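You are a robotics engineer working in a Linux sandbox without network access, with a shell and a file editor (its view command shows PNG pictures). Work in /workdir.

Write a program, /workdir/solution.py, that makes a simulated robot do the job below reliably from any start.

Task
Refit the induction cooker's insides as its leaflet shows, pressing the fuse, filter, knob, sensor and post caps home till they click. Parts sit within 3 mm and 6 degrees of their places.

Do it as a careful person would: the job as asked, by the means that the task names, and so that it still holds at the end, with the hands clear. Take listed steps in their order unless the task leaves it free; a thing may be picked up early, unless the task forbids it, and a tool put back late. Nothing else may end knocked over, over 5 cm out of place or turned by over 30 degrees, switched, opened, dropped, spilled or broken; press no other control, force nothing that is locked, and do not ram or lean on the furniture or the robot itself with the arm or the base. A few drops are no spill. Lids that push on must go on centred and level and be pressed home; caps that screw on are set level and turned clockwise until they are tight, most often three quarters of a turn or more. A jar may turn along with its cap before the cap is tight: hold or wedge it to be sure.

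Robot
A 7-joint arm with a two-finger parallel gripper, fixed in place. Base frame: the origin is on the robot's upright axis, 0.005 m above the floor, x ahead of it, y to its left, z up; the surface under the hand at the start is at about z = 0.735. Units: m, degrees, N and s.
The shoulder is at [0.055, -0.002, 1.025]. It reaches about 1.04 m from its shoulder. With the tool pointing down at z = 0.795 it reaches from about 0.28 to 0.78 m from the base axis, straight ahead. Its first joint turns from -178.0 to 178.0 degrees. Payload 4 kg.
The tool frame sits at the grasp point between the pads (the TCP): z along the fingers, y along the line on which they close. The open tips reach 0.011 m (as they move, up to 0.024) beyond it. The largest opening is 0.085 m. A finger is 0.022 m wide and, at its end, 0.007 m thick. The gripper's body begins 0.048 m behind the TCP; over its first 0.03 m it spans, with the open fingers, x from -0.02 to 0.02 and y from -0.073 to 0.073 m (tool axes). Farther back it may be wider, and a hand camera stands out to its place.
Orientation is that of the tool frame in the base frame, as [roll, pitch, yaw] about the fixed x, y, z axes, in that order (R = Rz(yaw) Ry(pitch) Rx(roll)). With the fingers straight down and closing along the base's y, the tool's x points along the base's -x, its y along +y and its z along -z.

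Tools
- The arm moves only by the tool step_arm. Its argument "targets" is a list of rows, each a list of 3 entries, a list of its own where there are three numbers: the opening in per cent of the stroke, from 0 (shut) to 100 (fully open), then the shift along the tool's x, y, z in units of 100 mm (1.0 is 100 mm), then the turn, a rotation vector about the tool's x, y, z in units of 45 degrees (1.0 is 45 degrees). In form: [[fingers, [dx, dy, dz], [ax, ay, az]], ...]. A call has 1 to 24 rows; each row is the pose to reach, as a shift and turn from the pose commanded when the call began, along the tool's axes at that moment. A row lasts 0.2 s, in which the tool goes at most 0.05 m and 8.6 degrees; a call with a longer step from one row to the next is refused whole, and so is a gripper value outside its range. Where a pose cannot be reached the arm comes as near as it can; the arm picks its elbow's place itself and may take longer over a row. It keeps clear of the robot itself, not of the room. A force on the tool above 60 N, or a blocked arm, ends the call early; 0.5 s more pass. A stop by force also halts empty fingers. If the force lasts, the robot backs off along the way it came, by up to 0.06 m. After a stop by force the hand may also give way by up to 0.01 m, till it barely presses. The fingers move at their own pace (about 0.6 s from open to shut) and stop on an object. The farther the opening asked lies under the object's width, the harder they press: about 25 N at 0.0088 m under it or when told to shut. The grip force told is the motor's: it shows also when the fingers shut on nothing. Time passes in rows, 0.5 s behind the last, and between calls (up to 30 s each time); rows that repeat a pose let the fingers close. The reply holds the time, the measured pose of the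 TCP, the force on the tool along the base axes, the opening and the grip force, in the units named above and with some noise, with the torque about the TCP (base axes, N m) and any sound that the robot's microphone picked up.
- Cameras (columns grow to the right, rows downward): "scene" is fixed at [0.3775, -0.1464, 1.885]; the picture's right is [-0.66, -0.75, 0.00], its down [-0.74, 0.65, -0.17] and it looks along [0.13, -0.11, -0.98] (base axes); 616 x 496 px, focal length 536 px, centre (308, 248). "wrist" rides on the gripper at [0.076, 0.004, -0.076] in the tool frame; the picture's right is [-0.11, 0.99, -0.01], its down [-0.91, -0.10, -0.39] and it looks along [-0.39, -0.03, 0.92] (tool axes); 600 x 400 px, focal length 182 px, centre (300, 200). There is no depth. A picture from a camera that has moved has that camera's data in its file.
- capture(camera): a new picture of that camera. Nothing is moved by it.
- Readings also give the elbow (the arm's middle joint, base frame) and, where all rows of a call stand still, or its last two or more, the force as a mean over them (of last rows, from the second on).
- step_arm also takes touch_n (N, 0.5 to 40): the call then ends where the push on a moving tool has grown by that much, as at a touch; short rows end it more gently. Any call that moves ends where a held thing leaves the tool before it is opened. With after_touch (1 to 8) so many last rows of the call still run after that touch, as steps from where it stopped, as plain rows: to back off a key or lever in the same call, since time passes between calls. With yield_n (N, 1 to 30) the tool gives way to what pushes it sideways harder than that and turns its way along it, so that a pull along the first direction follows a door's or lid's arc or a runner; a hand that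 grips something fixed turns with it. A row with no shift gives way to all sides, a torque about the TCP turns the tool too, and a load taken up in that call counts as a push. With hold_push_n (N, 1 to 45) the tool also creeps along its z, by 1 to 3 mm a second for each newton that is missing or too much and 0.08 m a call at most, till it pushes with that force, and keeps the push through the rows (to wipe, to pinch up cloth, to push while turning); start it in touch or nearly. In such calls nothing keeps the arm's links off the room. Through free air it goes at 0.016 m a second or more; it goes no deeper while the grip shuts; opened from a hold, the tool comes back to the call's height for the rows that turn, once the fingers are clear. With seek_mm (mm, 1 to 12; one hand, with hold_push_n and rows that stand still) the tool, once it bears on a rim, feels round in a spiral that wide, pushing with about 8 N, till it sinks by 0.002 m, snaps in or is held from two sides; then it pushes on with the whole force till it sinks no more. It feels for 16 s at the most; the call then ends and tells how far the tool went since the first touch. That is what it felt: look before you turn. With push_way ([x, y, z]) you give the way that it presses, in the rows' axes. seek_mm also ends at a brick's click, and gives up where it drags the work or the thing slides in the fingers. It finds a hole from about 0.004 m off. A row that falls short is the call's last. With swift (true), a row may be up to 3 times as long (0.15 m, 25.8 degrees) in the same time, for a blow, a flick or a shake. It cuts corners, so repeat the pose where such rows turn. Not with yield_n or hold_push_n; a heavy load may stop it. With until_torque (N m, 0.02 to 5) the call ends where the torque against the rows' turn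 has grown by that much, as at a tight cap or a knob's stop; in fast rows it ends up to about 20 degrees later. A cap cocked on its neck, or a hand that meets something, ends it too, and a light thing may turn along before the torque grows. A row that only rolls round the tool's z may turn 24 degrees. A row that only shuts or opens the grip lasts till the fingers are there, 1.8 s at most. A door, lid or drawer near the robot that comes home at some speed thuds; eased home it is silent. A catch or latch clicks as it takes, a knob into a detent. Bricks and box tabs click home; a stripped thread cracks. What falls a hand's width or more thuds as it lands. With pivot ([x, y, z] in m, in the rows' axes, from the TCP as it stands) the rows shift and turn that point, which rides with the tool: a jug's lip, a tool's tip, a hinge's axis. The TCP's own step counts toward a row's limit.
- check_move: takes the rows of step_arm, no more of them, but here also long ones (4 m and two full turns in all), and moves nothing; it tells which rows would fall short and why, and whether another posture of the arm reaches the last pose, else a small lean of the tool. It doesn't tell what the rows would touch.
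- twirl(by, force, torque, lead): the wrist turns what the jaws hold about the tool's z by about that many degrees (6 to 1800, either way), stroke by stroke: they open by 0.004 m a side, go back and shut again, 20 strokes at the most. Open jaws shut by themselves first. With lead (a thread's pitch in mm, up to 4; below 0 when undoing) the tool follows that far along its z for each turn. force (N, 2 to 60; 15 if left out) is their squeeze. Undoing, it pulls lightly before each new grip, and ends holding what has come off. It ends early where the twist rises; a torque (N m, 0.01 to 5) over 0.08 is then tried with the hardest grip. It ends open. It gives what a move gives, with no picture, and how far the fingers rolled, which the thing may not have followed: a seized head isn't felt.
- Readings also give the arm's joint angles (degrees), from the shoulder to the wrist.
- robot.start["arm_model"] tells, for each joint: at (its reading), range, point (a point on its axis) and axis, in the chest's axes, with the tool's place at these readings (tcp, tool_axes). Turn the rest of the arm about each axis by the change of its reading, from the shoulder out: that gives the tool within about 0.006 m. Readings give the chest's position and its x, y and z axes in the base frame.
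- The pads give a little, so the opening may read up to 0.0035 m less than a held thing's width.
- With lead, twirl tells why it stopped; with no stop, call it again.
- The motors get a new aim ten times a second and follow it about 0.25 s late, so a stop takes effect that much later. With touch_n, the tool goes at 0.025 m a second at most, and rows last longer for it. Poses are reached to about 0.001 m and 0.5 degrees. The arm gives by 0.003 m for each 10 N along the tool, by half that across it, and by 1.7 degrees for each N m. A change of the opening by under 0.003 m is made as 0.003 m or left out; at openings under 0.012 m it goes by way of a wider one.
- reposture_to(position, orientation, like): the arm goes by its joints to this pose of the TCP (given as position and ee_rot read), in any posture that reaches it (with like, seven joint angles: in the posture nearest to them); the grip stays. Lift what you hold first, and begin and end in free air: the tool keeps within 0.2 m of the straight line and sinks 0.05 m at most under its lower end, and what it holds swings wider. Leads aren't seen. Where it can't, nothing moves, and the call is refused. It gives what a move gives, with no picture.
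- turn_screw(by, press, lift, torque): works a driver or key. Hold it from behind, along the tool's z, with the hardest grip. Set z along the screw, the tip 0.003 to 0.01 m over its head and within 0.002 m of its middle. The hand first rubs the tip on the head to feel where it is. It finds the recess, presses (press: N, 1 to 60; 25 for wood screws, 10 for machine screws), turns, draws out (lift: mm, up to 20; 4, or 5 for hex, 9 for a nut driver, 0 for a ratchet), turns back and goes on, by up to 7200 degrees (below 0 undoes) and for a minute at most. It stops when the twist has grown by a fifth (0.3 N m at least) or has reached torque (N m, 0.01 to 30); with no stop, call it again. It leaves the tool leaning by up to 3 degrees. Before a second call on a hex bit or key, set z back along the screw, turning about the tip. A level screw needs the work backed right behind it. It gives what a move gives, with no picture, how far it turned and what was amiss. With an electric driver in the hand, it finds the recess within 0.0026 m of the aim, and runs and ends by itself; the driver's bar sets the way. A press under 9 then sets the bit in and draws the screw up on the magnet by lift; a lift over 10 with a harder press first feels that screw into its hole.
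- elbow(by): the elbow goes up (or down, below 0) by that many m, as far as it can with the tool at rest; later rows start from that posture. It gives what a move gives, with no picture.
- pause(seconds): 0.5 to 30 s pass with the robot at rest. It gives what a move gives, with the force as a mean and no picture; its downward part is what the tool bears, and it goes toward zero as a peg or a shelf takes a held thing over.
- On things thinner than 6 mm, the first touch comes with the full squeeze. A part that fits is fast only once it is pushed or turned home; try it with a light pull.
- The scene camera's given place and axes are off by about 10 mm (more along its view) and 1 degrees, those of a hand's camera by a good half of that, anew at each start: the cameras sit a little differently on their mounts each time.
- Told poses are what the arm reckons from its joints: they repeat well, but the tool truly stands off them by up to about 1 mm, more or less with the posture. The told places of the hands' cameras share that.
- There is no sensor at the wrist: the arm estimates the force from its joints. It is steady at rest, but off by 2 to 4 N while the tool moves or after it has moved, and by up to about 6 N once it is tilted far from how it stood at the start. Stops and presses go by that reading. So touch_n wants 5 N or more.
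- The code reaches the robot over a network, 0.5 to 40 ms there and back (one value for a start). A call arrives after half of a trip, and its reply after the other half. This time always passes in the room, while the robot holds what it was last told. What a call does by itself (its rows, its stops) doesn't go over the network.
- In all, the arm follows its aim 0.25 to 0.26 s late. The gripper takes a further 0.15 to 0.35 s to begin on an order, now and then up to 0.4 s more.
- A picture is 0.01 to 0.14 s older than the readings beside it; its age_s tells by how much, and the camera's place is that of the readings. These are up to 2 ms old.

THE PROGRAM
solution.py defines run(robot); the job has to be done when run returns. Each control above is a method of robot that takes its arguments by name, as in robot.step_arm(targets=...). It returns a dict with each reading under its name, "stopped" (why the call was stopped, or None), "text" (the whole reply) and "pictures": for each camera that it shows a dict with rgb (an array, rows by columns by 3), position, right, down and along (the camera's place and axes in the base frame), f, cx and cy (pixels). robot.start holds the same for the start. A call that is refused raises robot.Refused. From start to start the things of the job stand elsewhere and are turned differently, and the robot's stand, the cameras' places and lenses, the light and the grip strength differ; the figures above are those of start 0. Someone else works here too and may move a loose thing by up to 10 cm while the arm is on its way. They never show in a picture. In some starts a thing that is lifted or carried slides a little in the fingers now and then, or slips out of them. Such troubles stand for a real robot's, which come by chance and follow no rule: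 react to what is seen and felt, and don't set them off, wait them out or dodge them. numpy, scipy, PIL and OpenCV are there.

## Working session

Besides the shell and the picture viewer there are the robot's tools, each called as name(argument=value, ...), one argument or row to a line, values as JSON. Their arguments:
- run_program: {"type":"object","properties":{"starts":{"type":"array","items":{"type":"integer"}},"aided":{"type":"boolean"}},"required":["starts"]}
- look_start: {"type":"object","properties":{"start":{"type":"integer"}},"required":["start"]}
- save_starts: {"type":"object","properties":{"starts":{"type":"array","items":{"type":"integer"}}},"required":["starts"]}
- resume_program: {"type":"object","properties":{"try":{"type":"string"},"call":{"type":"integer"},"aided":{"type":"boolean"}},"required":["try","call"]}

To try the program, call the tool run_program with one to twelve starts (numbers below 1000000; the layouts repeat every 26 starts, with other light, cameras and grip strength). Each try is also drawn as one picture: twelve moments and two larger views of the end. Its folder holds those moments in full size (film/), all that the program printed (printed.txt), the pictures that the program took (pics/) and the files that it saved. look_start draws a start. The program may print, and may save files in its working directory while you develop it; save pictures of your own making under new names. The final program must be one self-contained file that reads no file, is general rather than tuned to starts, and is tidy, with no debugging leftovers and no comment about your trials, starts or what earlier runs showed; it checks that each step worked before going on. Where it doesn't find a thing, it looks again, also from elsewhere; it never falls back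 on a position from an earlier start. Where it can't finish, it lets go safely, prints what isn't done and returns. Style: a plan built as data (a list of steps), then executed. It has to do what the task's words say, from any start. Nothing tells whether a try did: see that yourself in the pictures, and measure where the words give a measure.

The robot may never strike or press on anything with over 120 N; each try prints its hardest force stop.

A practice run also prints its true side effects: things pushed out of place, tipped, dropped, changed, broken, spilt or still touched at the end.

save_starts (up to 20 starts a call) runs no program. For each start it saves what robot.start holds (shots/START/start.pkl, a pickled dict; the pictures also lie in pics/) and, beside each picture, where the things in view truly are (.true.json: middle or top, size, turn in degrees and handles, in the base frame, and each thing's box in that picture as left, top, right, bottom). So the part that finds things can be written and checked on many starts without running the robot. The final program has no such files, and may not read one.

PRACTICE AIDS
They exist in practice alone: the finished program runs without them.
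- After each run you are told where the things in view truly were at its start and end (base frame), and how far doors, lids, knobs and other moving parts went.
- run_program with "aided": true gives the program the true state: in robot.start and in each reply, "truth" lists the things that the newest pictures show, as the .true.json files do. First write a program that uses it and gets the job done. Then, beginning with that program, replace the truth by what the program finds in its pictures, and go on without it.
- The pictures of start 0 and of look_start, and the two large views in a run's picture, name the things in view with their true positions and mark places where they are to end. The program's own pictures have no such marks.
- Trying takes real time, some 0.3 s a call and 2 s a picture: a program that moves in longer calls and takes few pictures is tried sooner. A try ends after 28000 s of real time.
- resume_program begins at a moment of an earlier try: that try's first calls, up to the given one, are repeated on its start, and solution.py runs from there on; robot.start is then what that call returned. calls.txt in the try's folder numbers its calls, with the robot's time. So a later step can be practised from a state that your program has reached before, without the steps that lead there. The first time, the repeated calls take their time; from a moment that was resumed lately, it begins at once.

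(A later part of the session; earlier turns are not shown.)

```bash
cd /workdir/runs/004_start0; ls -R . | head -100; cut -c1-600 printed.txt; cat calls.txt | cut -c1-200; ls /workdir
```

```text
.:
calls.txt
film
film.png
log.pkl
pics
printed.txt
solution.py

./film:
00_0s.png
01_0s.png
02_6s.png
03_6s.png
04_6s.png
05_12s.png
06_12s.png
07_13s.png
08_13s.png
09_13s.png
10_13s.png
11_13s.png

./pics:
000_scene.json
000_scene.png
000_wrist.json
000_wrist.png
002_wrist.json
002_wrist.png
004_wrist.json
004_wrist.png
006_wrist.json
006_wrist.png
009_wrist.json
009_wrist.png
011_wrist.json
011_wrist.png
013_wrist.json
013_wrist.png
016_wrist.json
016_wrist.png
018_wrist.json
018_wrist.png
019_scene.json
019_scene.png
['Refused', '__class__', '__copy__', '__deepcopy__', '__delattr__', '__dict__', '__dir__', '__doc__', '__eq__', '__firstlineno__', '__format__', '__ge__', '__getattr__', '__getattribute__', '__getstate__', '__gt__', '__hash__', '__init__', '__init_subclass__', '__le__', '__lt__', '__module__', '__ne__', '__new__', '__reduce__', '__reduce_ex__', '__repr__', '__setattr__', '__sizeof__', '__static_attributes__', '__str__', '__subclasshook__', '__weakref__', '_answer', '_n', 'start']
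3.13.15 (main, Aug  5 2026, 12:25:43) [GCC 15.3.0] 2
[{'name': 'cooker chassis', 'centre': [0.476, -0.34, 0.768], 'size': [0.258, 0.301, 0.065], 'yaw': -131.0, 'tilt': 0, 'foot_top_z': [0.735, 0.8]}, {'name': 'power board', 'centre': [0.776, -0.272, 0.75], 'size': [0.204, 0.086, 0.03], 'yaw': -131.0, 'tilt': 0, 'foot_top_z': [0.735, 0.765]}, {'name': 'heat sink', 'centre': [0.624, -0.158, 0.749], 'size': [0.084, 0.039, 0.027], 'yaw': 41.0, 'tilt': 0, 'foot_top_z': [0.735, 0.762]}, {'name': 'cooling fan', 'centre': [0.71, -0.165, 0.745], 'size': [0.06, 0.06, 0.019], 'yaw': 71.0, 'tilt': 0, 'foot_top_z': [0.735, 0.755]}, {'name': 'display board', 
go 6 0.89 [0.3 0.  0.4] [-0.  -0.   0.1] [-30.6, 30.6, 16.2, 78.3, -8.5, 72.4, -173.8] None [1.9, -0.8, 0.0] [] 1.9
time_s: 1.9
position: [0.4503, -0.33, 0.9804]
ee_rot: [180.0, 0.0, 138.9]
wrist_force: [1.9, -0.8, 0.0]
moment: [0.36, 0.11, 0.05]
gripper_width: 0.0852
finger_force: 0.2
joint angles: [-30.6, 30.6, 16.2, 78.3, -8.5, 72.4, -173.8]
elbow: [0.243, -0.1149, 1.386]
joints allow a turn about the tool's z of: [40.0, -360.0]
chest position: [0.0001, 0.0001, 1.025]
chest axes: [[1.0, 0.0001, 0.0], [-0.0001, 1.0, 0.0], [0.0, 0.0, 1.0]]
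{'stopped': None, 'time_s': 1.9, 'position': [0.4503, -0.33, 0.9804], 'ee_rot': [180.0, 0.0, 138.9], 'wrist_force': [1.9, -0.8, 0.0], 'moment': [0.36, 0.11, 0.05], 'gripper_width': 0.0852, 'finger_force': 0.2, 'joint angles': [-30.6, 30.6, 16.2, 78.3, -8.5, 72.4, -173.8], 'elbow': [0.243, -0.1149, 1.386], "joints allow a turn about the tool's z of": [40.0, -360.0], 'chest position': [0.0001, 0.0001, 1.025], 'chest axes': [[1.0, 0.0001, 0.0], [-0.0001, 1.0, 0.0], [0.0, 0.0, 1.0]]}
cap 0.5544812679290771
taken dict_keys(['stopped', 'text', 'taken', 'truth', 'pictures'])
go 5 0.9 [-0.2 -0.4 -0.3] [-0.03 -0.   -0.1 ] [-35.9, 48.3, 19.3, 59.1, -18.4, 60.1, -166.5] None [2.5, -1.7, 0.8] [] 3.8
cap 0.4378342628479004
go 2 0.41 [-0.5 -0.9  0.3] [ 0.1  -0.   -0.17] [-37.3, 51.2, 17.5, 58.5, -22.8, 43.0, -163.1] None [-0.1, -0.6, -0.1] [] 4.8
cap 0.7879729270935059
go 2 0.61 [-0.7 -0.9 -0.4] [-0.16  0.2  -0.08] [-28.3, 52.6, 23.4, 57.8, -26.6, 38.6, -167.7] None [1.4, -1.5, -0.4] [] 6.4
cap 0.48517322540283203
go 4 0.6 [-1.2 -1.9 -0.6] [-0.16  0.2  -0.08] [-45.4, 54.4, 17.5, 52.6, -30.7, 42.6, -152.4] None [-0.4, 0.8, 0.9] [] 7.9
cap 0.4274289608001709
go 3 0.45 [-0.5 -1.6  0.8] [-0.1 -0.  -0. ] [-46.3, 54.7, 10.0, 71.5, -35.9, 22.9, -141.9] None [0.0, -1.0, -0.3] [] 9.1
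cap 0.3904600143432617
go 6 0.9 [-0.2 -0.3 -0.1] [ 0.  -0.   0.2] [-24.1, 39.6, 27.0, 80.5, -18.7, 64.4, -167.3] None [1.5, -0.5, 0.9] [] 11.5
cap 0.5074014663696289
go 2 0.47 [ 0.5 -0.8 -0.2] [-0.   0.1  0.2] [-26.5, 48.2, 24.3, 77.2, -21.0, 59.0, -166.7] None [-0.4, -0.5, -1.5] [] 12.6
cap 0.4033396244049072
cap 0.497422456741333
{'stopped': None, 'text': 'would fall short: row 1 (row 1: joint 7 at its end (1 is at the shoulder); short by 0.346 m and 0.0 degrees; no clear posture reaches the last pose from here)', 'would fall short': 'row 1 (row 1: joint 7 at its end (1 is at the shoulder); short by 0.346 m and 0.0 degrees; no clear posture reaches the last pose from here)', 'truth': [{'name': 'cooker chassis', 'centre': [0.476, -0.34, 0.768], 'size': [0.258, 0.301, 0.065], 'yaw': -131.0, 'tilt': 0, 'foot_top_z': [0.735, 0.8]}, {'name': 'power board', 'centre': [0.776, -0.272, 0.75], 'size': [0.204, 0.086, 0.03], 'yaw'
1 1.9 s step_arm
2 1.9 s capture
3 3.8 s step_arm
4 3.8 s capture
5 4.8 s step_arm
6 4.8 s capture
7 6.4 s step_arm
8 6.4 s capture
9 7.9 s step_arm
10 7.9 s capture
11 9.1 s step_arm
12 9.1 s capture
13 11.5 s step_arm
14 11.6 s capture
15 12.6 s step_arm
16 12.6 s capture
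17 12.7 s capture
18 12.7 s check_move
dev
pics
runs
shots
solution.py
start0
v
```

View /workdir/runs/004_start0/film.png

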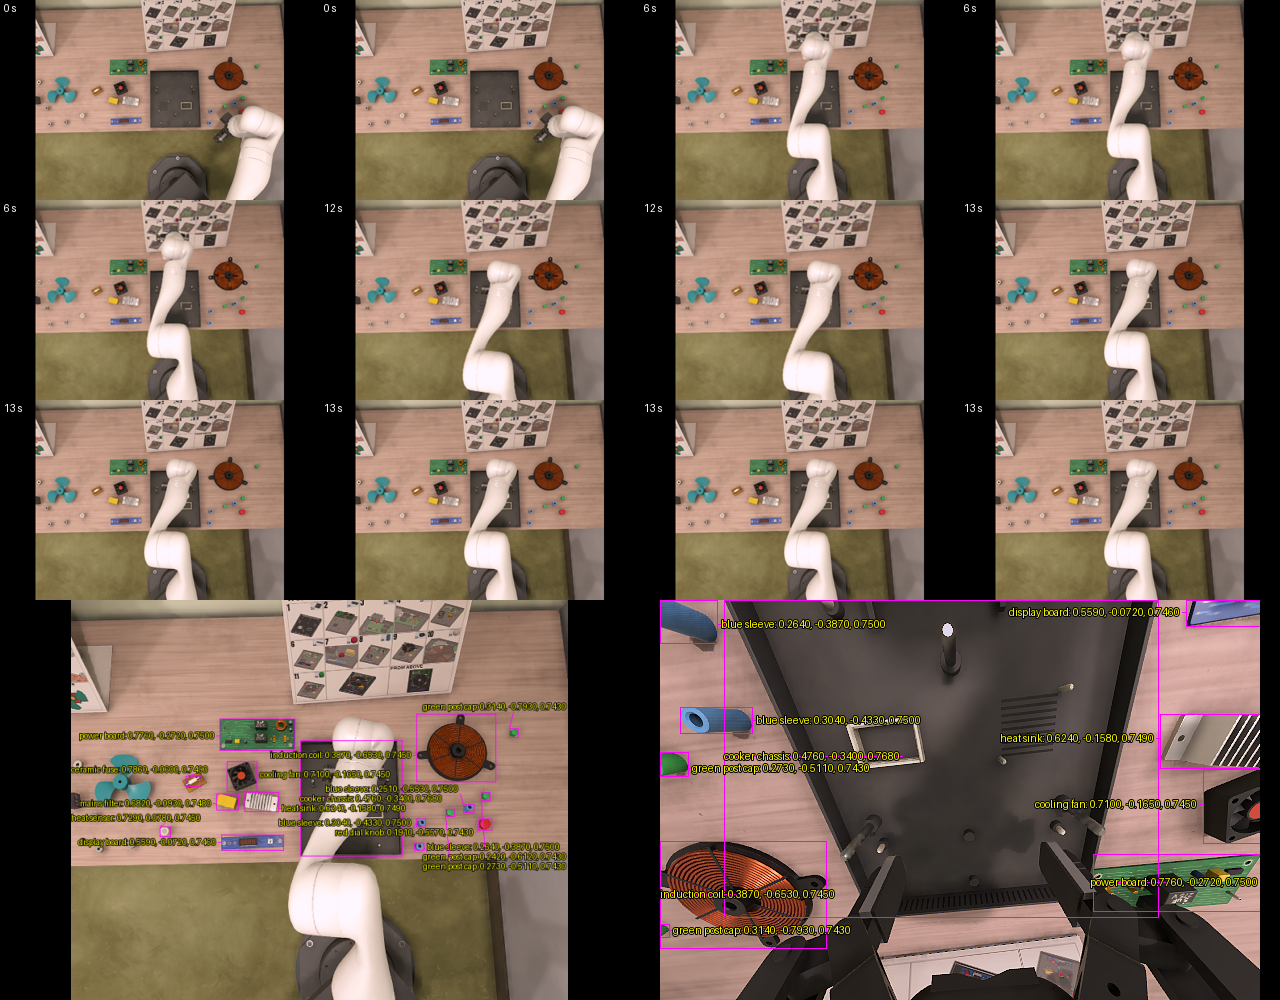

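```bash
cd /workdir; cat > dev/sheet.py <<'E'
import sys,cv2,numpy as np
# usage: sheet.py out cols scale rot files...
out,cols,sc,rot=sys.argv[1],int(sys.argv[2]),float(sys.argv[3]),int(sys.argv[4])
ims=[]
for f in sys.argv[5:]:
    im=cv2.imread(f)
    if rot: im=im[::-1,::-1]
    im=cv2.resize(im,None,fx=sc,fy=sc,interpolation=cv2.INTER_CUBIC if sc>=1 else cv2.INTER_AREA)
    cv2.putText(im,f.split('/')[-1][:-4],(5,15),0,.5,(0,255,255),1)
    ims.append(im)
H=max(i.shape[0] for i in ims);W=max(i.shape[1] for i in ims)
ims=[cv2.copyMakeBorder(i,0,H-i.shape[0],0,W-i.shape[1],cv2.BORDER_CONSTANT) for i in ims]
while len(ims)%cols: ims.append(ims[0]*0)
cv2.imwrite(out,np.vstack([np.hstack(ims[r:r+cols]) for r in range(0,len(ims),cols)]))
E
P=runs/004_start0/pics; python3 dev/sheet.py v/a.png 2 1.5 1 $P/006_wrist.png $P/009_wrist.png $P/011_wrist.png $P/013_wrist.png
```

```text
(no output)
```

View /workdir/v/a.png

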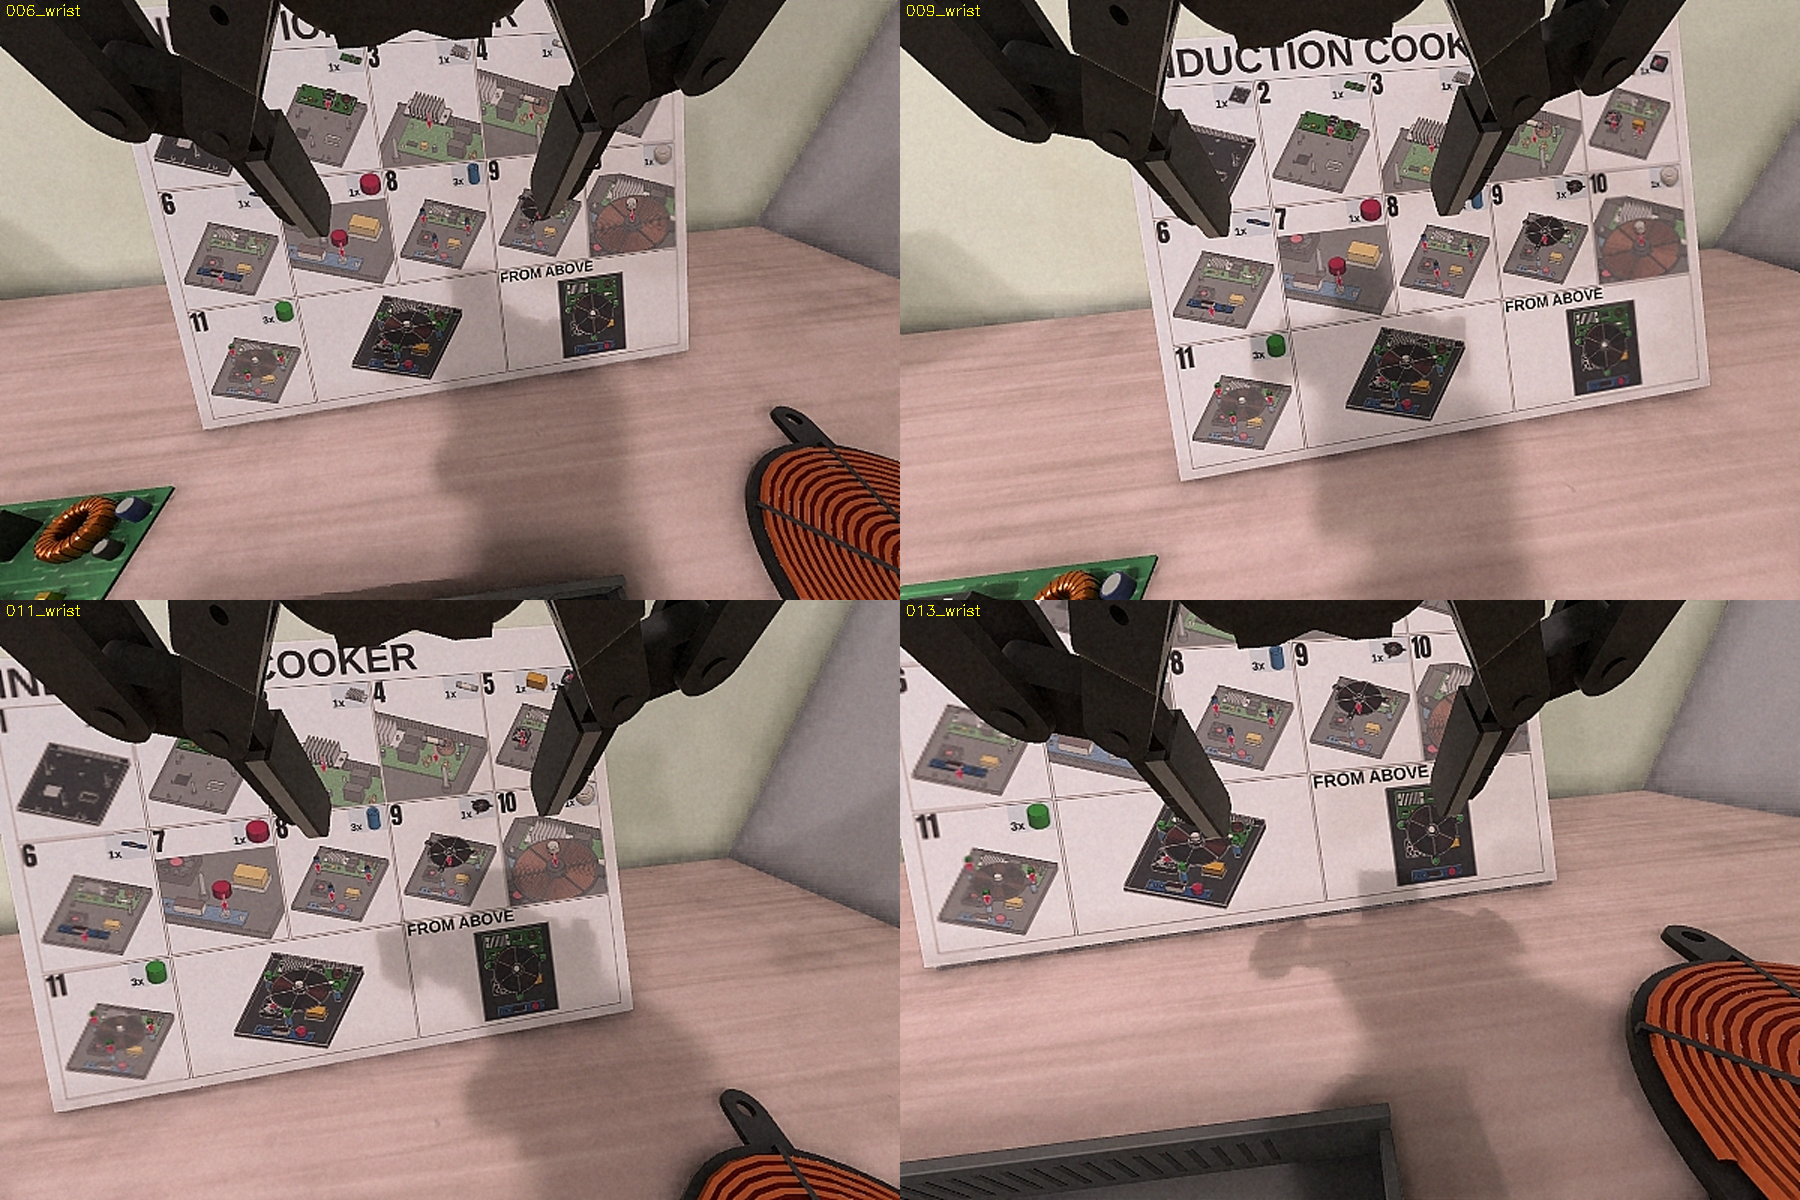

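```bash
cd /workdir; cat > dev/leaf.py <<'E'
import pickle,cv2,numpy as np
def ld(i): return cv2.resize(pickle.load(open(f'shots/{i}/start.pkl','rb'))['pictures']['scene']['rgb'][:,:,::-1].copy(),None,fx=2,fy=2,interpolation=cv2.INTER_CUBIC)
ref=ld(9)
H=cv2.getPerspectiveTransform(np.float32([[272,34],[471,43],[447,171],[271,158]])*2,np.float32([[0,0],[370,0],[370,260],[0,260]]))
ref=cv2.warpPerspective(ref,H,(370,260))
S=cv2.SIFT_create();k0,d0=S.detectAndCompute(ref,None)
out=[]
for i in range(30):
    im=ld(i);k,d=S.detectAndCompute(im,None)
    m=[a for a,b in cv2.BFMatcher().knnMatch(d0,d,k=2) if a.distance<.8*b.distance]
    h,inl=cv2.findHomography(np.float32([k[a.trainIdx].pt for a in m]),np.float32([k0[a.queryIdx].pt for a in m]),cv2.RANSAC,3)
    w=cv2.warpPerspective(im,h,(370,260));cv2.putText(w,str(i),(330,25),0,.7,(0,0,255),2);out.append(w)
cv2.imwrite('v/a.png',np.vstack([np.hstack(out[r:r+5]) for r in range(0,30,5)]))
E
python3 dev/leaf.py
```

```text
(no output)
```

View /workdir/v/a.png

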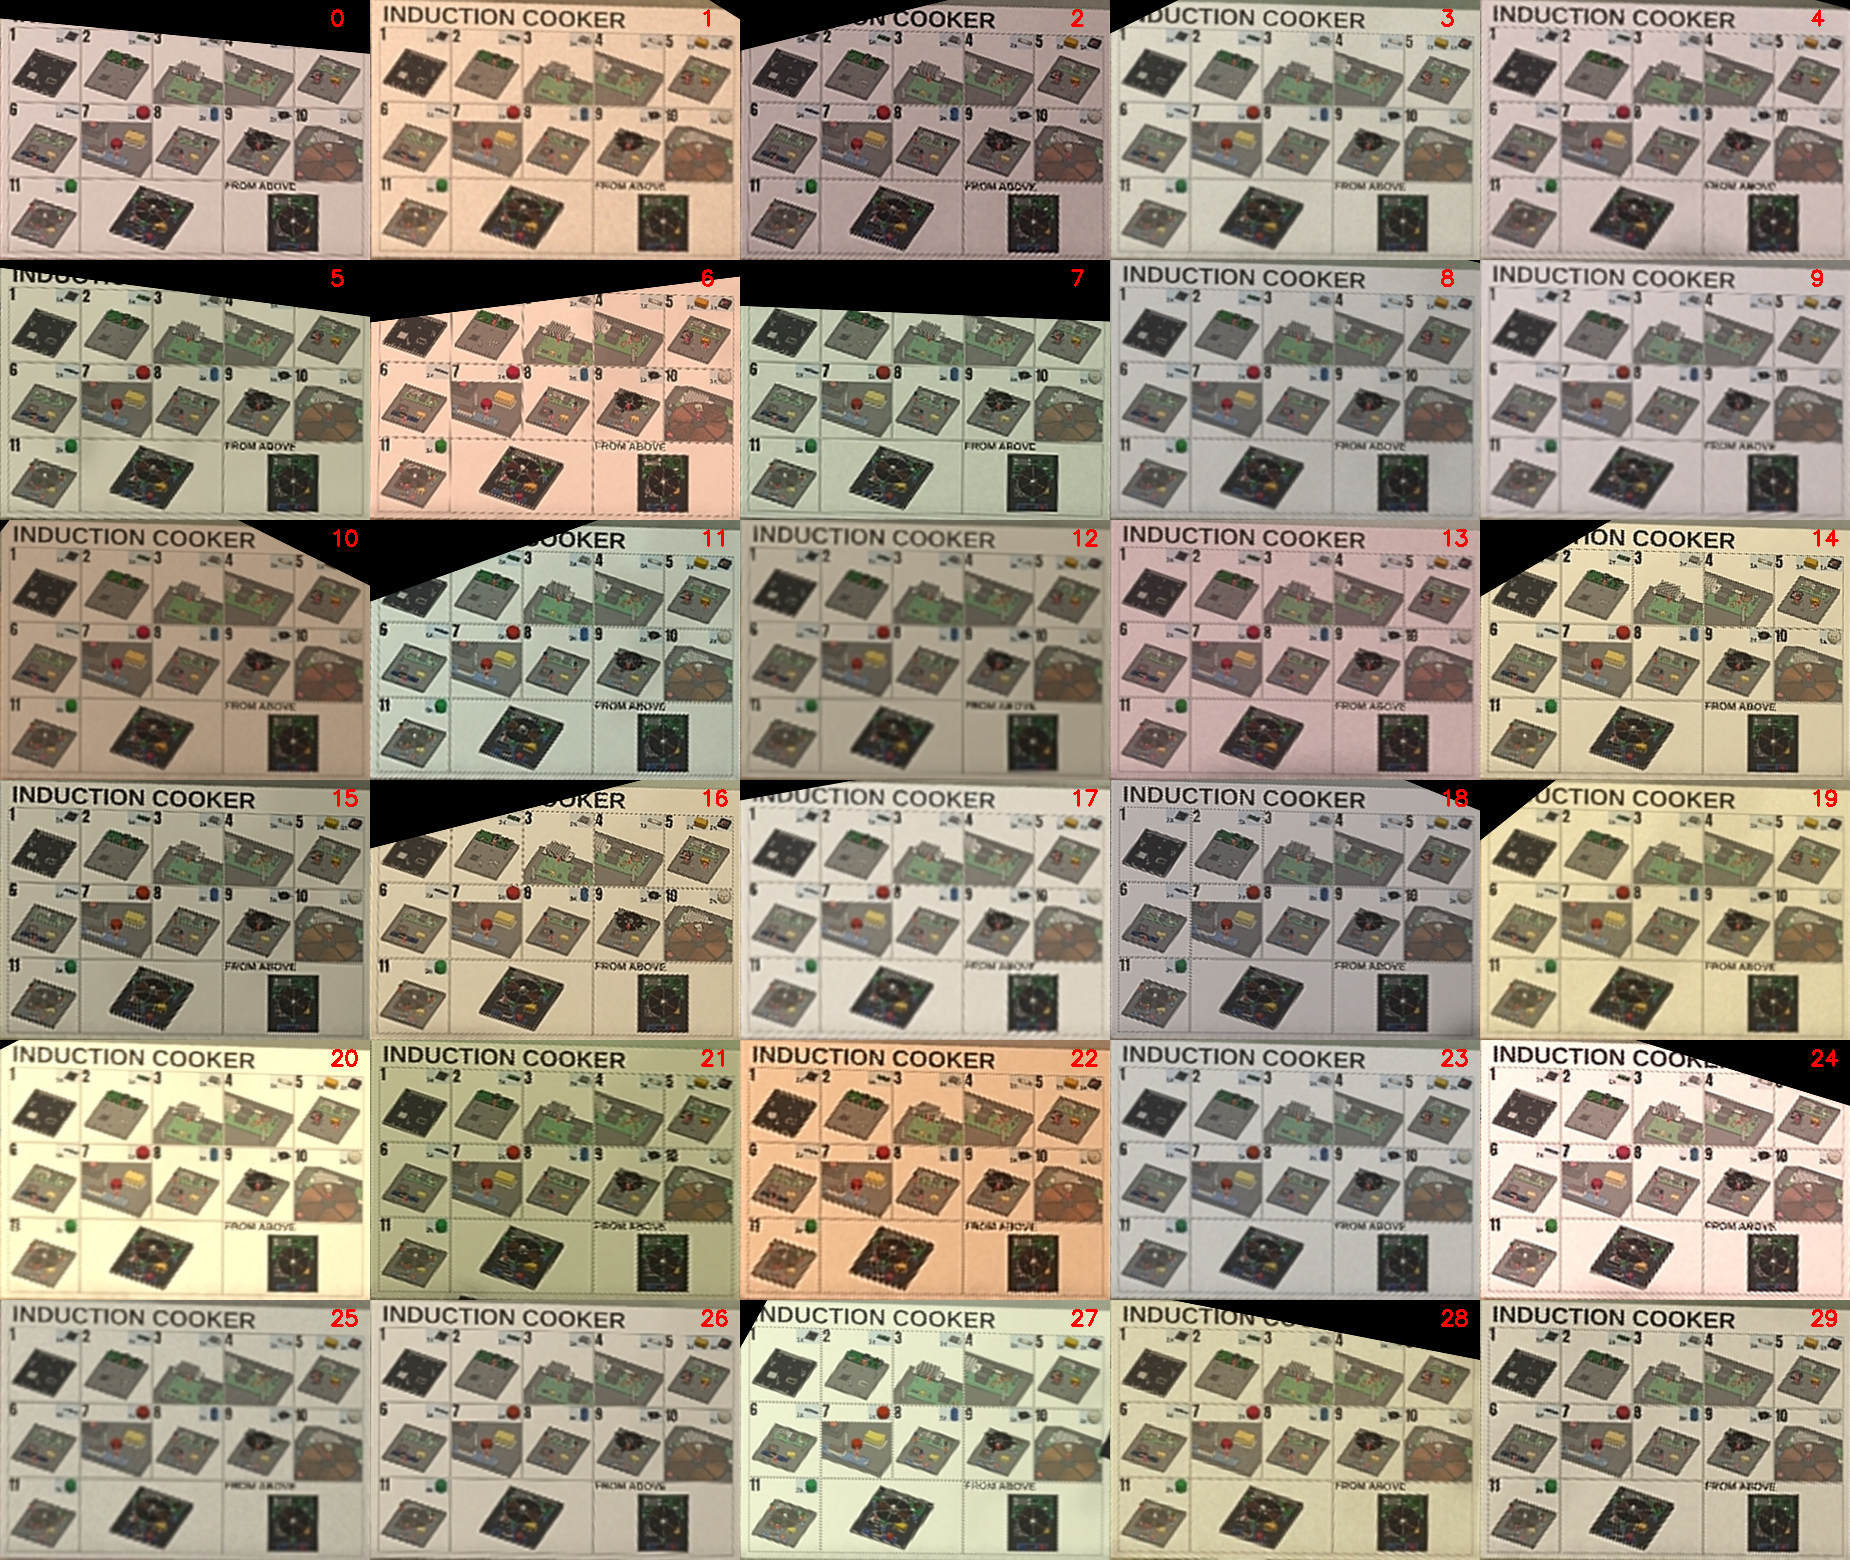

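```bash
cd /workdir; cat > dev/xlib.py <<'E'
import numpy as np, pickle, time, os, sys
from scipy.spatial.transform import Rotation as Ro
np.set_printoptions(precision=2,suppress=True,linewidth=200)
AX=np.array([0.06,0.0])
def pose(r): return np.array(r['position']), Ro.from_euler('xyz',r['ee_rot'],degrees=True).as_matrix()
def Rz(a): return Ro.from_euler('z',a,degrees=True).as_matrix()
def wrap(a): return (a+180)%360-180
def down(yaw,pitch=0):
    return Rz(yaw)@np.diag([1.,-1,-1])@Ro.from_euler('y',pitch,degrees=True).as_matrix()
def cyl(p,R):
    az=np.degrees(np.arctan2(*(p[:2]-AX)[::-1])); L=Rz(-az)@R
    ax=np.cross([0,0,-1],L[:,2]); n=np.linalg.norm(ax); t=ax/max(n,1e-12)*np.degrees(np.arctan2(n,-L[2,2]))
    F=Ro.from_rotvec(-t,degrees=True).as_matrix()@L
    return np.array([az,np.linalg.norm(p[:2]-AX),p[2],np.degrees(np.arctan2(F[1,0],F[0,0])),t[0],t[1]])
def uncyl(c):
    return np.r_[AX,c[2]]+Rz(c[0])[:,0]*c[1], Rz(c[0])@Ro.from_rotvec([c[4],c[5],0],degrees=True).as_matrix()@down(c[3])
def reach(p,R):
    w=p-R[:,2]*0.3095
    return np.linalg.norm(w-np.r_[AX,1.025])
class A:
    def __init__(s,robot): s.r=robot; s.last=robot.start; s.g=100; s.p,s.R=pose(s.last); s.log=[]; s.v=False
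    def show(s,tag=''):
        pp,RR=pose(s.last)
        print(tag,(pp-s.p)*1000,Ro.from_matrix(s.R.T@RR).as_rotvec(degrees=True),s.last['joint angles'],s.last['stopped'],s.last['wrist_force'],s.last['time_s'])
    def path(s,ps,**k):
        for i in range(0,len(ps),24):
            ch=ps[i:i+24]
            rows=[[s.g,list(s.R.T@(p-s.p)/0.1),list(Ro.from_matrix(s.R.T@R).as_rotvec(degrees=True)/45)] for p,R in ch]
            s.last=s.r.step_arm(targets=rows,**k); s.p,s.R=ch[-1]
            if s.v or s.last['stopped']: s.show()
            if s.last['stopped'] or np.linalg.norm(pose(s.last)[0]-s.p)>0.005:
                print(s.last['text']); s.p,s.R=pose(s.last); return
    def go(s,p,R,**k):
        a=cyl(s.p,s.R); j7=s.last['joint angles'][6]; a[3]=j7+wrap(a[3]-j7); b=cyl(np.array(p),R)
        n=1
        while True:
            ps=[uncyl(a+(b-a)*i/n) for i in range(n+1)]
            m=max(max(np.linalg.norm(u[0]-v[0])/.045,Ro.from_matrix(u[1].T@v[1]).magnitude()/np.radians(8.2)) for u,v in zip(ps,ps[1:]))
            if m<=1: break
            n=max(n+1,int(n*m))
        s.path(ps[1:],**k)
    def pause(s,t=.5):
        s.last=s.r.pause(seconds=t)
        if s.v: s.show('  pause')
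    def cap(s,c='wrist',tag=''):
        r=dict(s.r.capture(camera=c)); r['tag']=tag; r['last']={k:v for k,v in s.last.items() if k!='pictures'}; s.log.append(r); return r
    def home(s):
        c=cyl(s.p,s.R); 
        p,R=uncyl([-45,0.42,1.03,0,0,0])
        try:
            s.last=s.r.reposture_to(position=list(p),orientation=list(Ro.from_matrix(R).as_euler('xyz',degrees=True)),like=[-45,18,0,88,0,74,0]); s.p,s.R=p,R; s.show('home')
        except s.r.Refused as e: print('refused',e)
E
cat dev/xlib.py > solution.py; cat >> solution.py <<'E'
def run(robot):
    T=robot.start['truth']
    a=A(robot); a.home(); print(a.last['text'])
    a.v=True
    a.go([0.45,-0.33,0.9],down(0)); a.pause(); a.pause(); a.pause(2)
    for d in ([.3,0,0],[.3,0,0],[.3,0,0],[0,.3,0],[0,.3,0],[-.3,0,0],[-.3,0,0],[-.3,0,0],[0,-1,0],[0,1,0],[0,0,-5],[0,0,-5],[0,0,-5],[0,0,5]):
        print(d,end=' ');a.go(a.p+np.array(d)/1000,a.R); a.pause()
    a.v=False
    z0=T[0]['foot_top_z'][0]; seen=set()
    for o in T:
        if o['name'] in seen: continue
        seen.add(o['name']); c=np.array(o['centre']); az=np.degrees(np.arctan2(*(c[:2]-AX)[::-1]))
        big=o['name']=='cooker chassis'
        for pitch,h,off,yaws in ((0,.16 if big else .09,.05,range(-150,151,60)),(-35,.12 if big else .095,-.06 if big else -0.01,range(150,-151,-60))):
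            for y in yaws:
                R=down(az+y,pitch); p=np.r_[c[:2],z0+h]-Rz(az+y)[:,0]*off
                if reach(p,R)>0.715 or reach(p,R)<0.33: continue
                a.go(p,R)
                far=min(np.linalg.norm((p+Rz(az+y)[:,0]*k)[:2]-T[0]['centre'][:2]) for k in (0,.1))>0.19
                if far: a.go(p-[0,0,.035],R)
                a.pause(); a.cap(tag=o['name'])
                if far: a.go(p,R)
        a.go(np.r_[c[:2]*.7,z0+.15],down(az-90))
    pickle.dump((dict(robot.start),a.log),open('log.pkl','wb'))
E
```

```text
(no output)
```

run_program(
  starts=[18],
  aided=true,
)

```text
start 18: the program ran to its end; ended at 630 s after 558 calls; force stops 0; side effects: none; picture: runs/005_start18/film.png
truly, at the start (base frame, m): cooker chassis middle [0.555, -0.166, 0.766], turned -103.0 degrees; power board middle [0.711, 0.164, 0.749], turned -82.0 degrees; heat sink middle [0.591, 0.036, 0.747], turned -94.0 degrees; cooling fan middle [0.582, 0.254, 0.744], turned 80.0 degrees; display board middle [0.406, 0.116, 0.744], turned -96.0 degrees; induction coil middle [0.57, -0.43, 0.744], turned -95.0 degrees; blue sleeve middle [0.382, -0.441, 0.749], turned 170.0 degrees; blue sleeve middle [0.437, -0.398, 0.749], turned 1.0 degrees; blue sleeve middle [0.383, -0.072, 0.749], turned 56.0 degrees; ceramic fuse middle [0.492, 0.036, 0.748], turned 71.0 degrees; mains filter middle [0.496, 0.174, 0.747], turned -38.0 degrees; red dial knob middle [0.58, 0.18, 0.742], turned -34.0 degrees; heat sensor middle [0.364, -0.216, 0.744], turned -55.0 degrees; green post cap middle [0.405, -0.598, 0.742], turned -155.0 degrees; green post cap middle [0.394, -0.376, 0.742], turned -37.0 degrees; green post cap middle [0.355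, -0.483, 0.742], turned -72.0 degrees
truly, at the end (base frame, m): cooker chassis middle [0.555, -0.166, 0.766], turned -103.0 degrees; power board middle [0.711, 0.164, 0.749], turned -82.0 degrees; heat sink middle [0.591, 0.036, 0.747], turned -94.0 degrees; cooling fan middle [0.582, 0.254, 0.744], turned 80.0 degrees; display board middle [0.406, 0.116, 0.744], turned -96.0 degrees; induction coil middle [0.57, -0.43, 0.744], turned -95.0 degrees; blue sleeve middle [0.382, -0.441, 0.749], turned 170.0 degrees; blue sleeve middle [0.437, -0.398, 0.749], turned 1.0 degrees; blue sleeve middle [0.383, -0.072, 0.749], turned 56.0 degrees; ceramic fuse middle [0.492, 0.036, 0.748], turned 71.0 degrees; mains filter middle [0.496, 0.174, 0.747], turned -38.0 degrees; red dial knob middle [0.58, 0.18, 0.742], turned -34.0 degrees; heat sensor middle [0.364, -0.216, 0.744], turned -55.0 degrees; green post cap middle [0.405, -0.598, 0.742], turned -155.0 degrees; green post cap middle [0.394, -0.376, 0.742], turned -37.0 degrees; green post cap middle [0.355, -0.483, 0.742], turned -72.0 degrees
1.4, 0.9, 1.0] 19.5
[0, 0.3, 0]  [-0.3  0.3  0.2] [-0.  -0.1 -0.1] [-45.9, 35.5, -9.4, 85.4, 6.4, 59.7, 35.1] None [1.4, 0.8, 1.0] 20.2
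  pause [-0.3  0.3  0.2] [-0.  -0.1 -0.1] [-45.9, 35.5, -9.4, 85.4, 6.4, 59.7, 35.1] None [1.4, 0.9, 1.0] 21.2
[0, 0.3, 0]  [-0.3 -0.   0.2] [-0.  -0.1 -0.1] [-45.9, 35.5, -9.4, 85.4, 6.4, 59.7, 35.1] None [1.5, 0.8, 1.1] 22.0
  pause [-0.3 -0.   0.2] [-0.  -0.1 -0.1] [-45.9, 35.5, -9.4, 85.4, 6.4, 59.7, 35.1] None [1.5, 0.8, 1.0] 23.0
[-0.3, 0, 0]  [-0.  -0.   0.2] [-0.  -0.1 -0.1] [-45.9, 35.5, -9.4, 85.4, 6.4, 59.7, 35.1] None [1.4, 0.8, 1.0] 23.8
  pause [-0.  -0.   0.2] [-0.  -0.1 -0.1] [-45.9, 35.5, -9.4, 85.4, 6.4, 59.7, 35.1] None [1.3, 0.9, 1.1] 24.8
[-0.3, 0, 0]  [0.4 0.  0.2] [-0.  -0.1 -0.1] [-45.9, 35.5, -9.4, 85.4, 6.4, 59.7, 35.1] None [1.4, 0.8, 1.0] 25.5
  pause [0.4 0.  0.2] [-0.  -0.1 -0.1] [-45.9, 35.5, -9.4, 85.4, 6.4, 59.7, 35.1] None [1.2, 0.8, 1.2] 26.6
[-0.3, 0, 0]  [0.6 0.  0.2] [-0.  -0.1 -0.1] [-45.9, 35.5, -9.4, 85.4, 6.4, 59.7, 35.1] None [1.4, 0.8, 1.0] 27.3
  pause [0.6 0.  0.2] [-0.  -0.1 -0.1] [-45.9, 35.5, -9.4, 85.4, 6.4, 59.7, 35.1] None [1.3, 0.8, 1.0] 28.3
[0, -1, 0]  [-0.3  0.4  0.1] [-0.  -0.1 -0. ] [-46.1, 35.5, -9.4, 85.4, 6.4, 59.7, 35.2] None [1.6, 1.1, 1.0] 29.1
  pause [-0.2  0.4  0.3] [-0.  -0.1 -0.1] [-46.1, 35.5, -9.4, 85.4, 6.4, 59.7, 35.2] None [1.5, 1.0, 1.1] 30.1
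[0, 1, 0]  [-0.2 -0.6  0.2] [-0.  -0.1 -0.1] [-46.1, 35.5, -9.4, 85.4, 6.4, 59.7, 35.2] None [1.6, 1.0, 1.1] 30.8
  pause [-0.2 -0.6  0.2] [-0.  -0.1 -0.1] [-46.1, 35.5, -9.4, 85.4, 6.4, 59.7, 35.2] None [1.5, 0.8, 1.0] 31.9
[0, 0, -5]  [-0.3 -0.2 -0.1] [-0.  -0.1 -0.1] [-46.0, 35.8, -9.3, 85.9, 6.4, 58.9, 35.2] None [1.0, 1.3, 1.5] 32.6
  pause [-0.2 -0.3  0.4] [-0.  -0.1 -0.1] [-46.0, 35.8, -9.3, 85.9, 6.4, 58.9, 35.2] None [1.2, 1.5, 1.5] 33.6
[0, 0, -5]  [-0.4 -0.5 -0.3] [-0.  -0.1 -0.1] [-46.0, 36.2, -9.2, 86.3, 6.5, 58.2, 35.1] None [1.8, 1.4, 0.8] 34.4
  pause [-0.3 -0.5 -0.2] [-0.  -0.1 -0.1] [-46.0, 36.1, -9.2, 86.3, 6.5, 58.1, 35.1] None [1.7, 1.4, 1.0] 35.4
[0, 0, -5]  [ 0.3 -0.8  0.3] [-0.  -0.1 -0.1] [-45.9, 36.5, -9.2, 86.6, 6.5, 57.5, 35.1] None [1.0, 0.9, 0.8] 36.2
  pause [ 0.2 -0.7  0.2] [-0.  -0.1 -0.1] [-45.9, 36.5, -9.2, 86.6, 6.5, 57.5, 35.1] None [1.0, 0.8, 0.9] 37.2
[0, 0, 5]  [-0.4 -0.3 -0.2] [-0.  -0.1 -0.1] [-46.0, 36.2, -9.2, 86.4, 6.5, 58.1, 35.1] None [1.4, 0.2, 0.3] 37.9
  pause [-0.3 -0.4 -0.4] [-0.  -0.1 -0.1] [-46.0, 36.2, -9.2, 86.3, 6.5, 58.1, 35.1] None [1.5, 0.2, 0.6] 39.0
```

```bash
cd /workdir; d=$(ls -d runs/* | tail -1); echo $d; cut -c1-200 $d/printed.txt; ls $d/pics/*.png | wc -l
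```

```text
runs/005_start18
home [ 0.02 -0.12  0.  ] [-0.1  0.  -0.2] [-45.5, 16.4, -0.5, 90.0, 0.2, 73.6, 0.1] None [0.4, 1.2, 1.5] 7.7
time_s: 7.7
position: [0.357, -0.2971, 1.03]
ee_rot: [179.9, 0.0, -44.8]
wrist_force: [0.4, 1.2, 1.5]
moment: [-0.36, 0.12, -0.13]
gripper_width: 0.0851
finger_force: 0.0
joint angles: [-45.5, 16.4, -0.5, 90.0, 0.2, 73.6, 0.1]
elbow: [0.1391, -0.088, 1.4279]
chest position: [0.0, 0.0001, 1.0248]
chest axes: [[1.0, 0.0, 0.0], [0.0, 1.0, 0.0], [0.0, 0.0, 1.0]]
 [ 0.2  0.3 -0.2] [-0.  -0.2 -0.2] [-46.0, 35.6, -9.4, 85.3, 6.4, 59.8, 35.3] None [1.7, 0.7, 1.2] 9.6
  pause [-0.1  0.   0.3] [-0.  -0.1 -0.1] [-46.1, 35.5, -9.4, 85.4, 6.4, 59.7, 35.2] None [1.6, 1.0, 1.1] 10.6
  pause [-0.2  0.   0.2] [-0.  -0.1 -0.1] [-46.1, 35.5, -9.4, 85.4, 6.4, 59.7, 35.2] None [1.5, 0.9, 1.0] 11.6
  pause [-0.1  0.   0.2] [-0.  -0.1 -0.1] [-46.1, 35.5, -9.4, 85.4, 6.4, 59.7, 35.2] None [1.4, 0.9, 1.1] 14.2
[0.3, 0, 0]  [-0.4  0.   0.2] [-0.  -0.1 -0.1] [-46.1, 35.5, -9.4, 85.4, 6.4, 59.7, 35.2] None [1.4, 0.8, 1.0] 14.9
  pause [-0.5  0.   0.2] [-0.  -0.1 -0.1] [-46.1, 35.5, -9.4, 85.4, 6.4, 59.7, 35.2] None [1.5, 0.9, 1.0] 15.9
[0.3, 0, 0]  [-0.8  0.   0.2] [-0.  -0.1 -0.1] [-46.1, 35.5, -9.4, 85.4, 6.4, 59.7, 35.2] None [1.4, 0.8, 1.0] 16.7
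  pause [-0.7  0.   0.2] [-0.  -0.1 -0.1] [-46.1, 35.5, -9.4, 85.4, 6.4, 59.7, 35.2] None [1.4, 0.9, 1.1] 17.7
[0.3, 0, 0]  [-0.2  0.6  0.3] [-0.  -0.1 -0.1] [-45.9, 35.5, -9.4, 85.4, 6.4, 59.8, 35.1] None [1.3, 0.8, 1.1] 18.4
  pause [-0.3  0.6  0.2] [-0.  -0.1 -0.1] [-45.9, 35.5, -9.4, 85.4, 6.4, 59.7, 35.1] None [1.4, 0.9, 1.0] 19.5
[0, 0.3, 0]  [-0.3  0.3  0.2] [-0.  -0.1 -0.1] [-45.9, 35.5, -9.4, 85.4, 6.4, 59.7, 35.1] None [1.4, 0.8, 1.0] 20.2
  pause [-0.3  0.3  0.2] [-0.  -0.1 -0.1] [-45.9, 35.5, -9.4, 85.4, 6.4, 59.7, 35.1] None [1.4, 0.9, 1.0] 21.2
[0, 0.3, 0]  [-0.3 -0.   0.2] [-0.  -0.1 -0.1] [-45.9, 35.5, -9.4, 85.4, 6.4, 59.7, 35.1] None [1.5, 0.8, 1.1] 22.0
  pause [-0.3 -0.   0.2] [-0.  -0.1 -0.1] [-45.9, 35.5, -9.4, 85.4, 6.4, 59.7, 35.1] None [1.5, 0.8, 1.0] 23.0
[-0.3, 0, 0]  [-0.  -0.   0.2] [-0.  -0.1 -0.1] [-45.9, 35.5, -9.4, 85.4, 6.4, 59.7, 35.1] None [1.4, 0.8, 1.0] 23.8
  pause [-0.  -0.   0.2] [-0.  -0.1 -0.1] [-45.9, 35.5, -9.4, 85.4, 6.4, 59.7, 35.1] None [1.3, 0.9, 1.1] 24.8
[-0.3, 0, 0]  [0.4 0.  0.2] [-0.  -0.1 -0.1] [-45.9, 35.5, -9.4, 85.4, 6.4, 59.7, 35.1] None [1.4, 0.8, 1.0] 25.5
  pause [0.4 0.  0.2] [-0.  -0.1 -0.1] [-45.9, 35.5, -9.4, 85.4, 6.4, 59.7, 35.1] None [1.2, 0.8, 1.2] 26.6
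[-0.3, 0, 0]  [0.6 0.  0.2] [-0.  -0.1 -0.1] [-45.9, 35.5, -9.4, 85.4, 6.4, 59.7, 35.1] None [1.4, 0.8, 1.0] 27.3
  pause [0.6 0.  0.2] [-0.  -0.1 -0.1] [-45.9, 35.5, -9.4, 85.4, 6.4, 59.7, 35.1] None [1.3, 0.8, 1.0] 28.3
[0, -1, 0]  [-0.3  0.4  0.1] [-0.  -0.1 -0. ] [-46.1, 35.5, -9.4, 85.4, 6.4, 59.7, 35.2] None [1.6, 1.1, 1.0] 29.1
  pause [-0.2  0.4  0.3] [-0.  -0.1 -0.1] [-46.1, 35.5, -9.4, 85.4, 6.4, 59.7, 35.2] None [1.5, 1.0, 1.1] 30.1
[0, 1, 0]  [-0.2 -0.6  0.2] [-0.  -0.1 -0.1] [-46.1, 35.5, -9.4, 85.4, 6.4, 59.7, 35.2] None [1.6, 1.0, 1.1] 30.8
  pause [-0.2 -0.6  0.2] [-0.  -0.1 -0.1] [-46.1, 35.5, -9.4, 85.4, 6.4, 59.7, 35.2] None [1.5, 0.8, 1.0] 31.9
[0, 0, -5]  [-0.3 -0.2 -0.1] [-0.  -0.1 -0.1] [-46.0, 35.8, -9.3, 85.9, 6.4, 58.9, 35.2] None [1.0, 1.3, 1.5] 32.6
  pause [-0.2 -0.3  0.4] [-0.  -0.1 -0.1] [-46.0, 35.8, -9.3, 85.9, 6.4, 58.9, 35.2] None [1.2, 1.5, 1.5] 33.6
[0, 0, -5]  [-0.4 -0.5 -0.3] [-0.  -0.1 -0.1] [-46.0, 36.2, -9.2, 86.3, 6.5, 58.2, 35.1] None [1.8, 1.4, 0.8] 34.4
  pause [-0.3 -0.5 -0.2] [-0.  -0.1 -0.1] [-46.0, 36.1, -9.2, 86.3, 6.5, 58.1, 35.1] None [1.7, 1.4, 1.0] 35.4
[0, 0, -5]  [ 0.3 -0.8  0.3] [-0.  -0.1 -0.1] [-45.9, 36.5, -9.2, 86.6, 6.5, 57.5, 35.1] None [1.0, 0.9, 0.8] 36.2
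  pause [ 0.2 -0.7  0.2] [-0.  -0.1 -0.1] [-45.9, 36.5, -9.2, 86.6, 6.5, 57.5, 35.1] None [1.0, 0.8, 0.9] 37.2
[0, 0, 5]  [-0.4 -0.3 -0.2] [-0.  -0.1 -0.1] [-46.0, 36.2, -9.2, 86.4, 6.5, 58.1, 35.1] None [1.4, 0.2, 0.3] 37.9
  pause [-0.3 -0.4 -0.4] [-0.  -0.1 -0.1] [-46.0, 36.2, -9.2, 86.3, 6.5, 58.1, 35.1] None [1.5, 0.2, 0.6] 39.0
116
```

```bash
cd /workdir; cat > dev/crop.py <<'E'
import pickle,cv2,numpy as np,sys
st,L=pickle.load(open(sys.argv[1]+'/log.pkl','rb'))
def virt(p,c,half,N):
    Rc=np.array([p['right'],p['down'],p['along']]);z=c-p['position'];D=np.linalg.norm(z);z/=D
    x=np.cross(z,[0,0,1.]);x/=np.linalg.norm(x);y=np.cross(z,x)
    f=N/2*D/half
    K=np.array([[p['f'],0,p['cx']-.5],[0,p['f'],p['cy']-.5],[0,0,1]]);Kv=np.array([[f,0,N/2],[0,f,N/2],[0,0,1]])
    return cv2.warpPerspective(p['rgb'][:,:,::-1],K@Rc@np.array([x,y,z]).T@np.linalg.inv(Kv),(N,N),flags=cv2.INTER_CUBIC|cv2.WARP_INVERSE_MAP)
rows=[];N=int(sys.argv[3]);n=int(sys.argv[4])
for name in sys.argv[5:]:
    o=[t for t in st['truth'] if name in t['name']][0]
    V=[l['pictures']['wrist'] for l in L if l['tag']==o['name']]
    idx=np.linspace(0,len(V)-1,n).round().astype(int)
    rows+=[virt(V[i],np.array(o['centre']),max(o['size'])*.6+.008,N) for i in idx]
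c=1800//N
cv2.imwrite(sys.argv[2],np.vstack([np.hstack(rows[i:i+c]) for i in range(0,len(rows),c)]))
E
python3 dev/crop.py runs/005_start18 v/a.png 300 6 sink fan sleeve fuse filter; python3 dev/crop.py runs/005_start18 v/b.png 300 6 knob sensor cap;python3 dev/crop.py runs/005_start18 v/c.png 600 6 power
```

```text
(no output)
```

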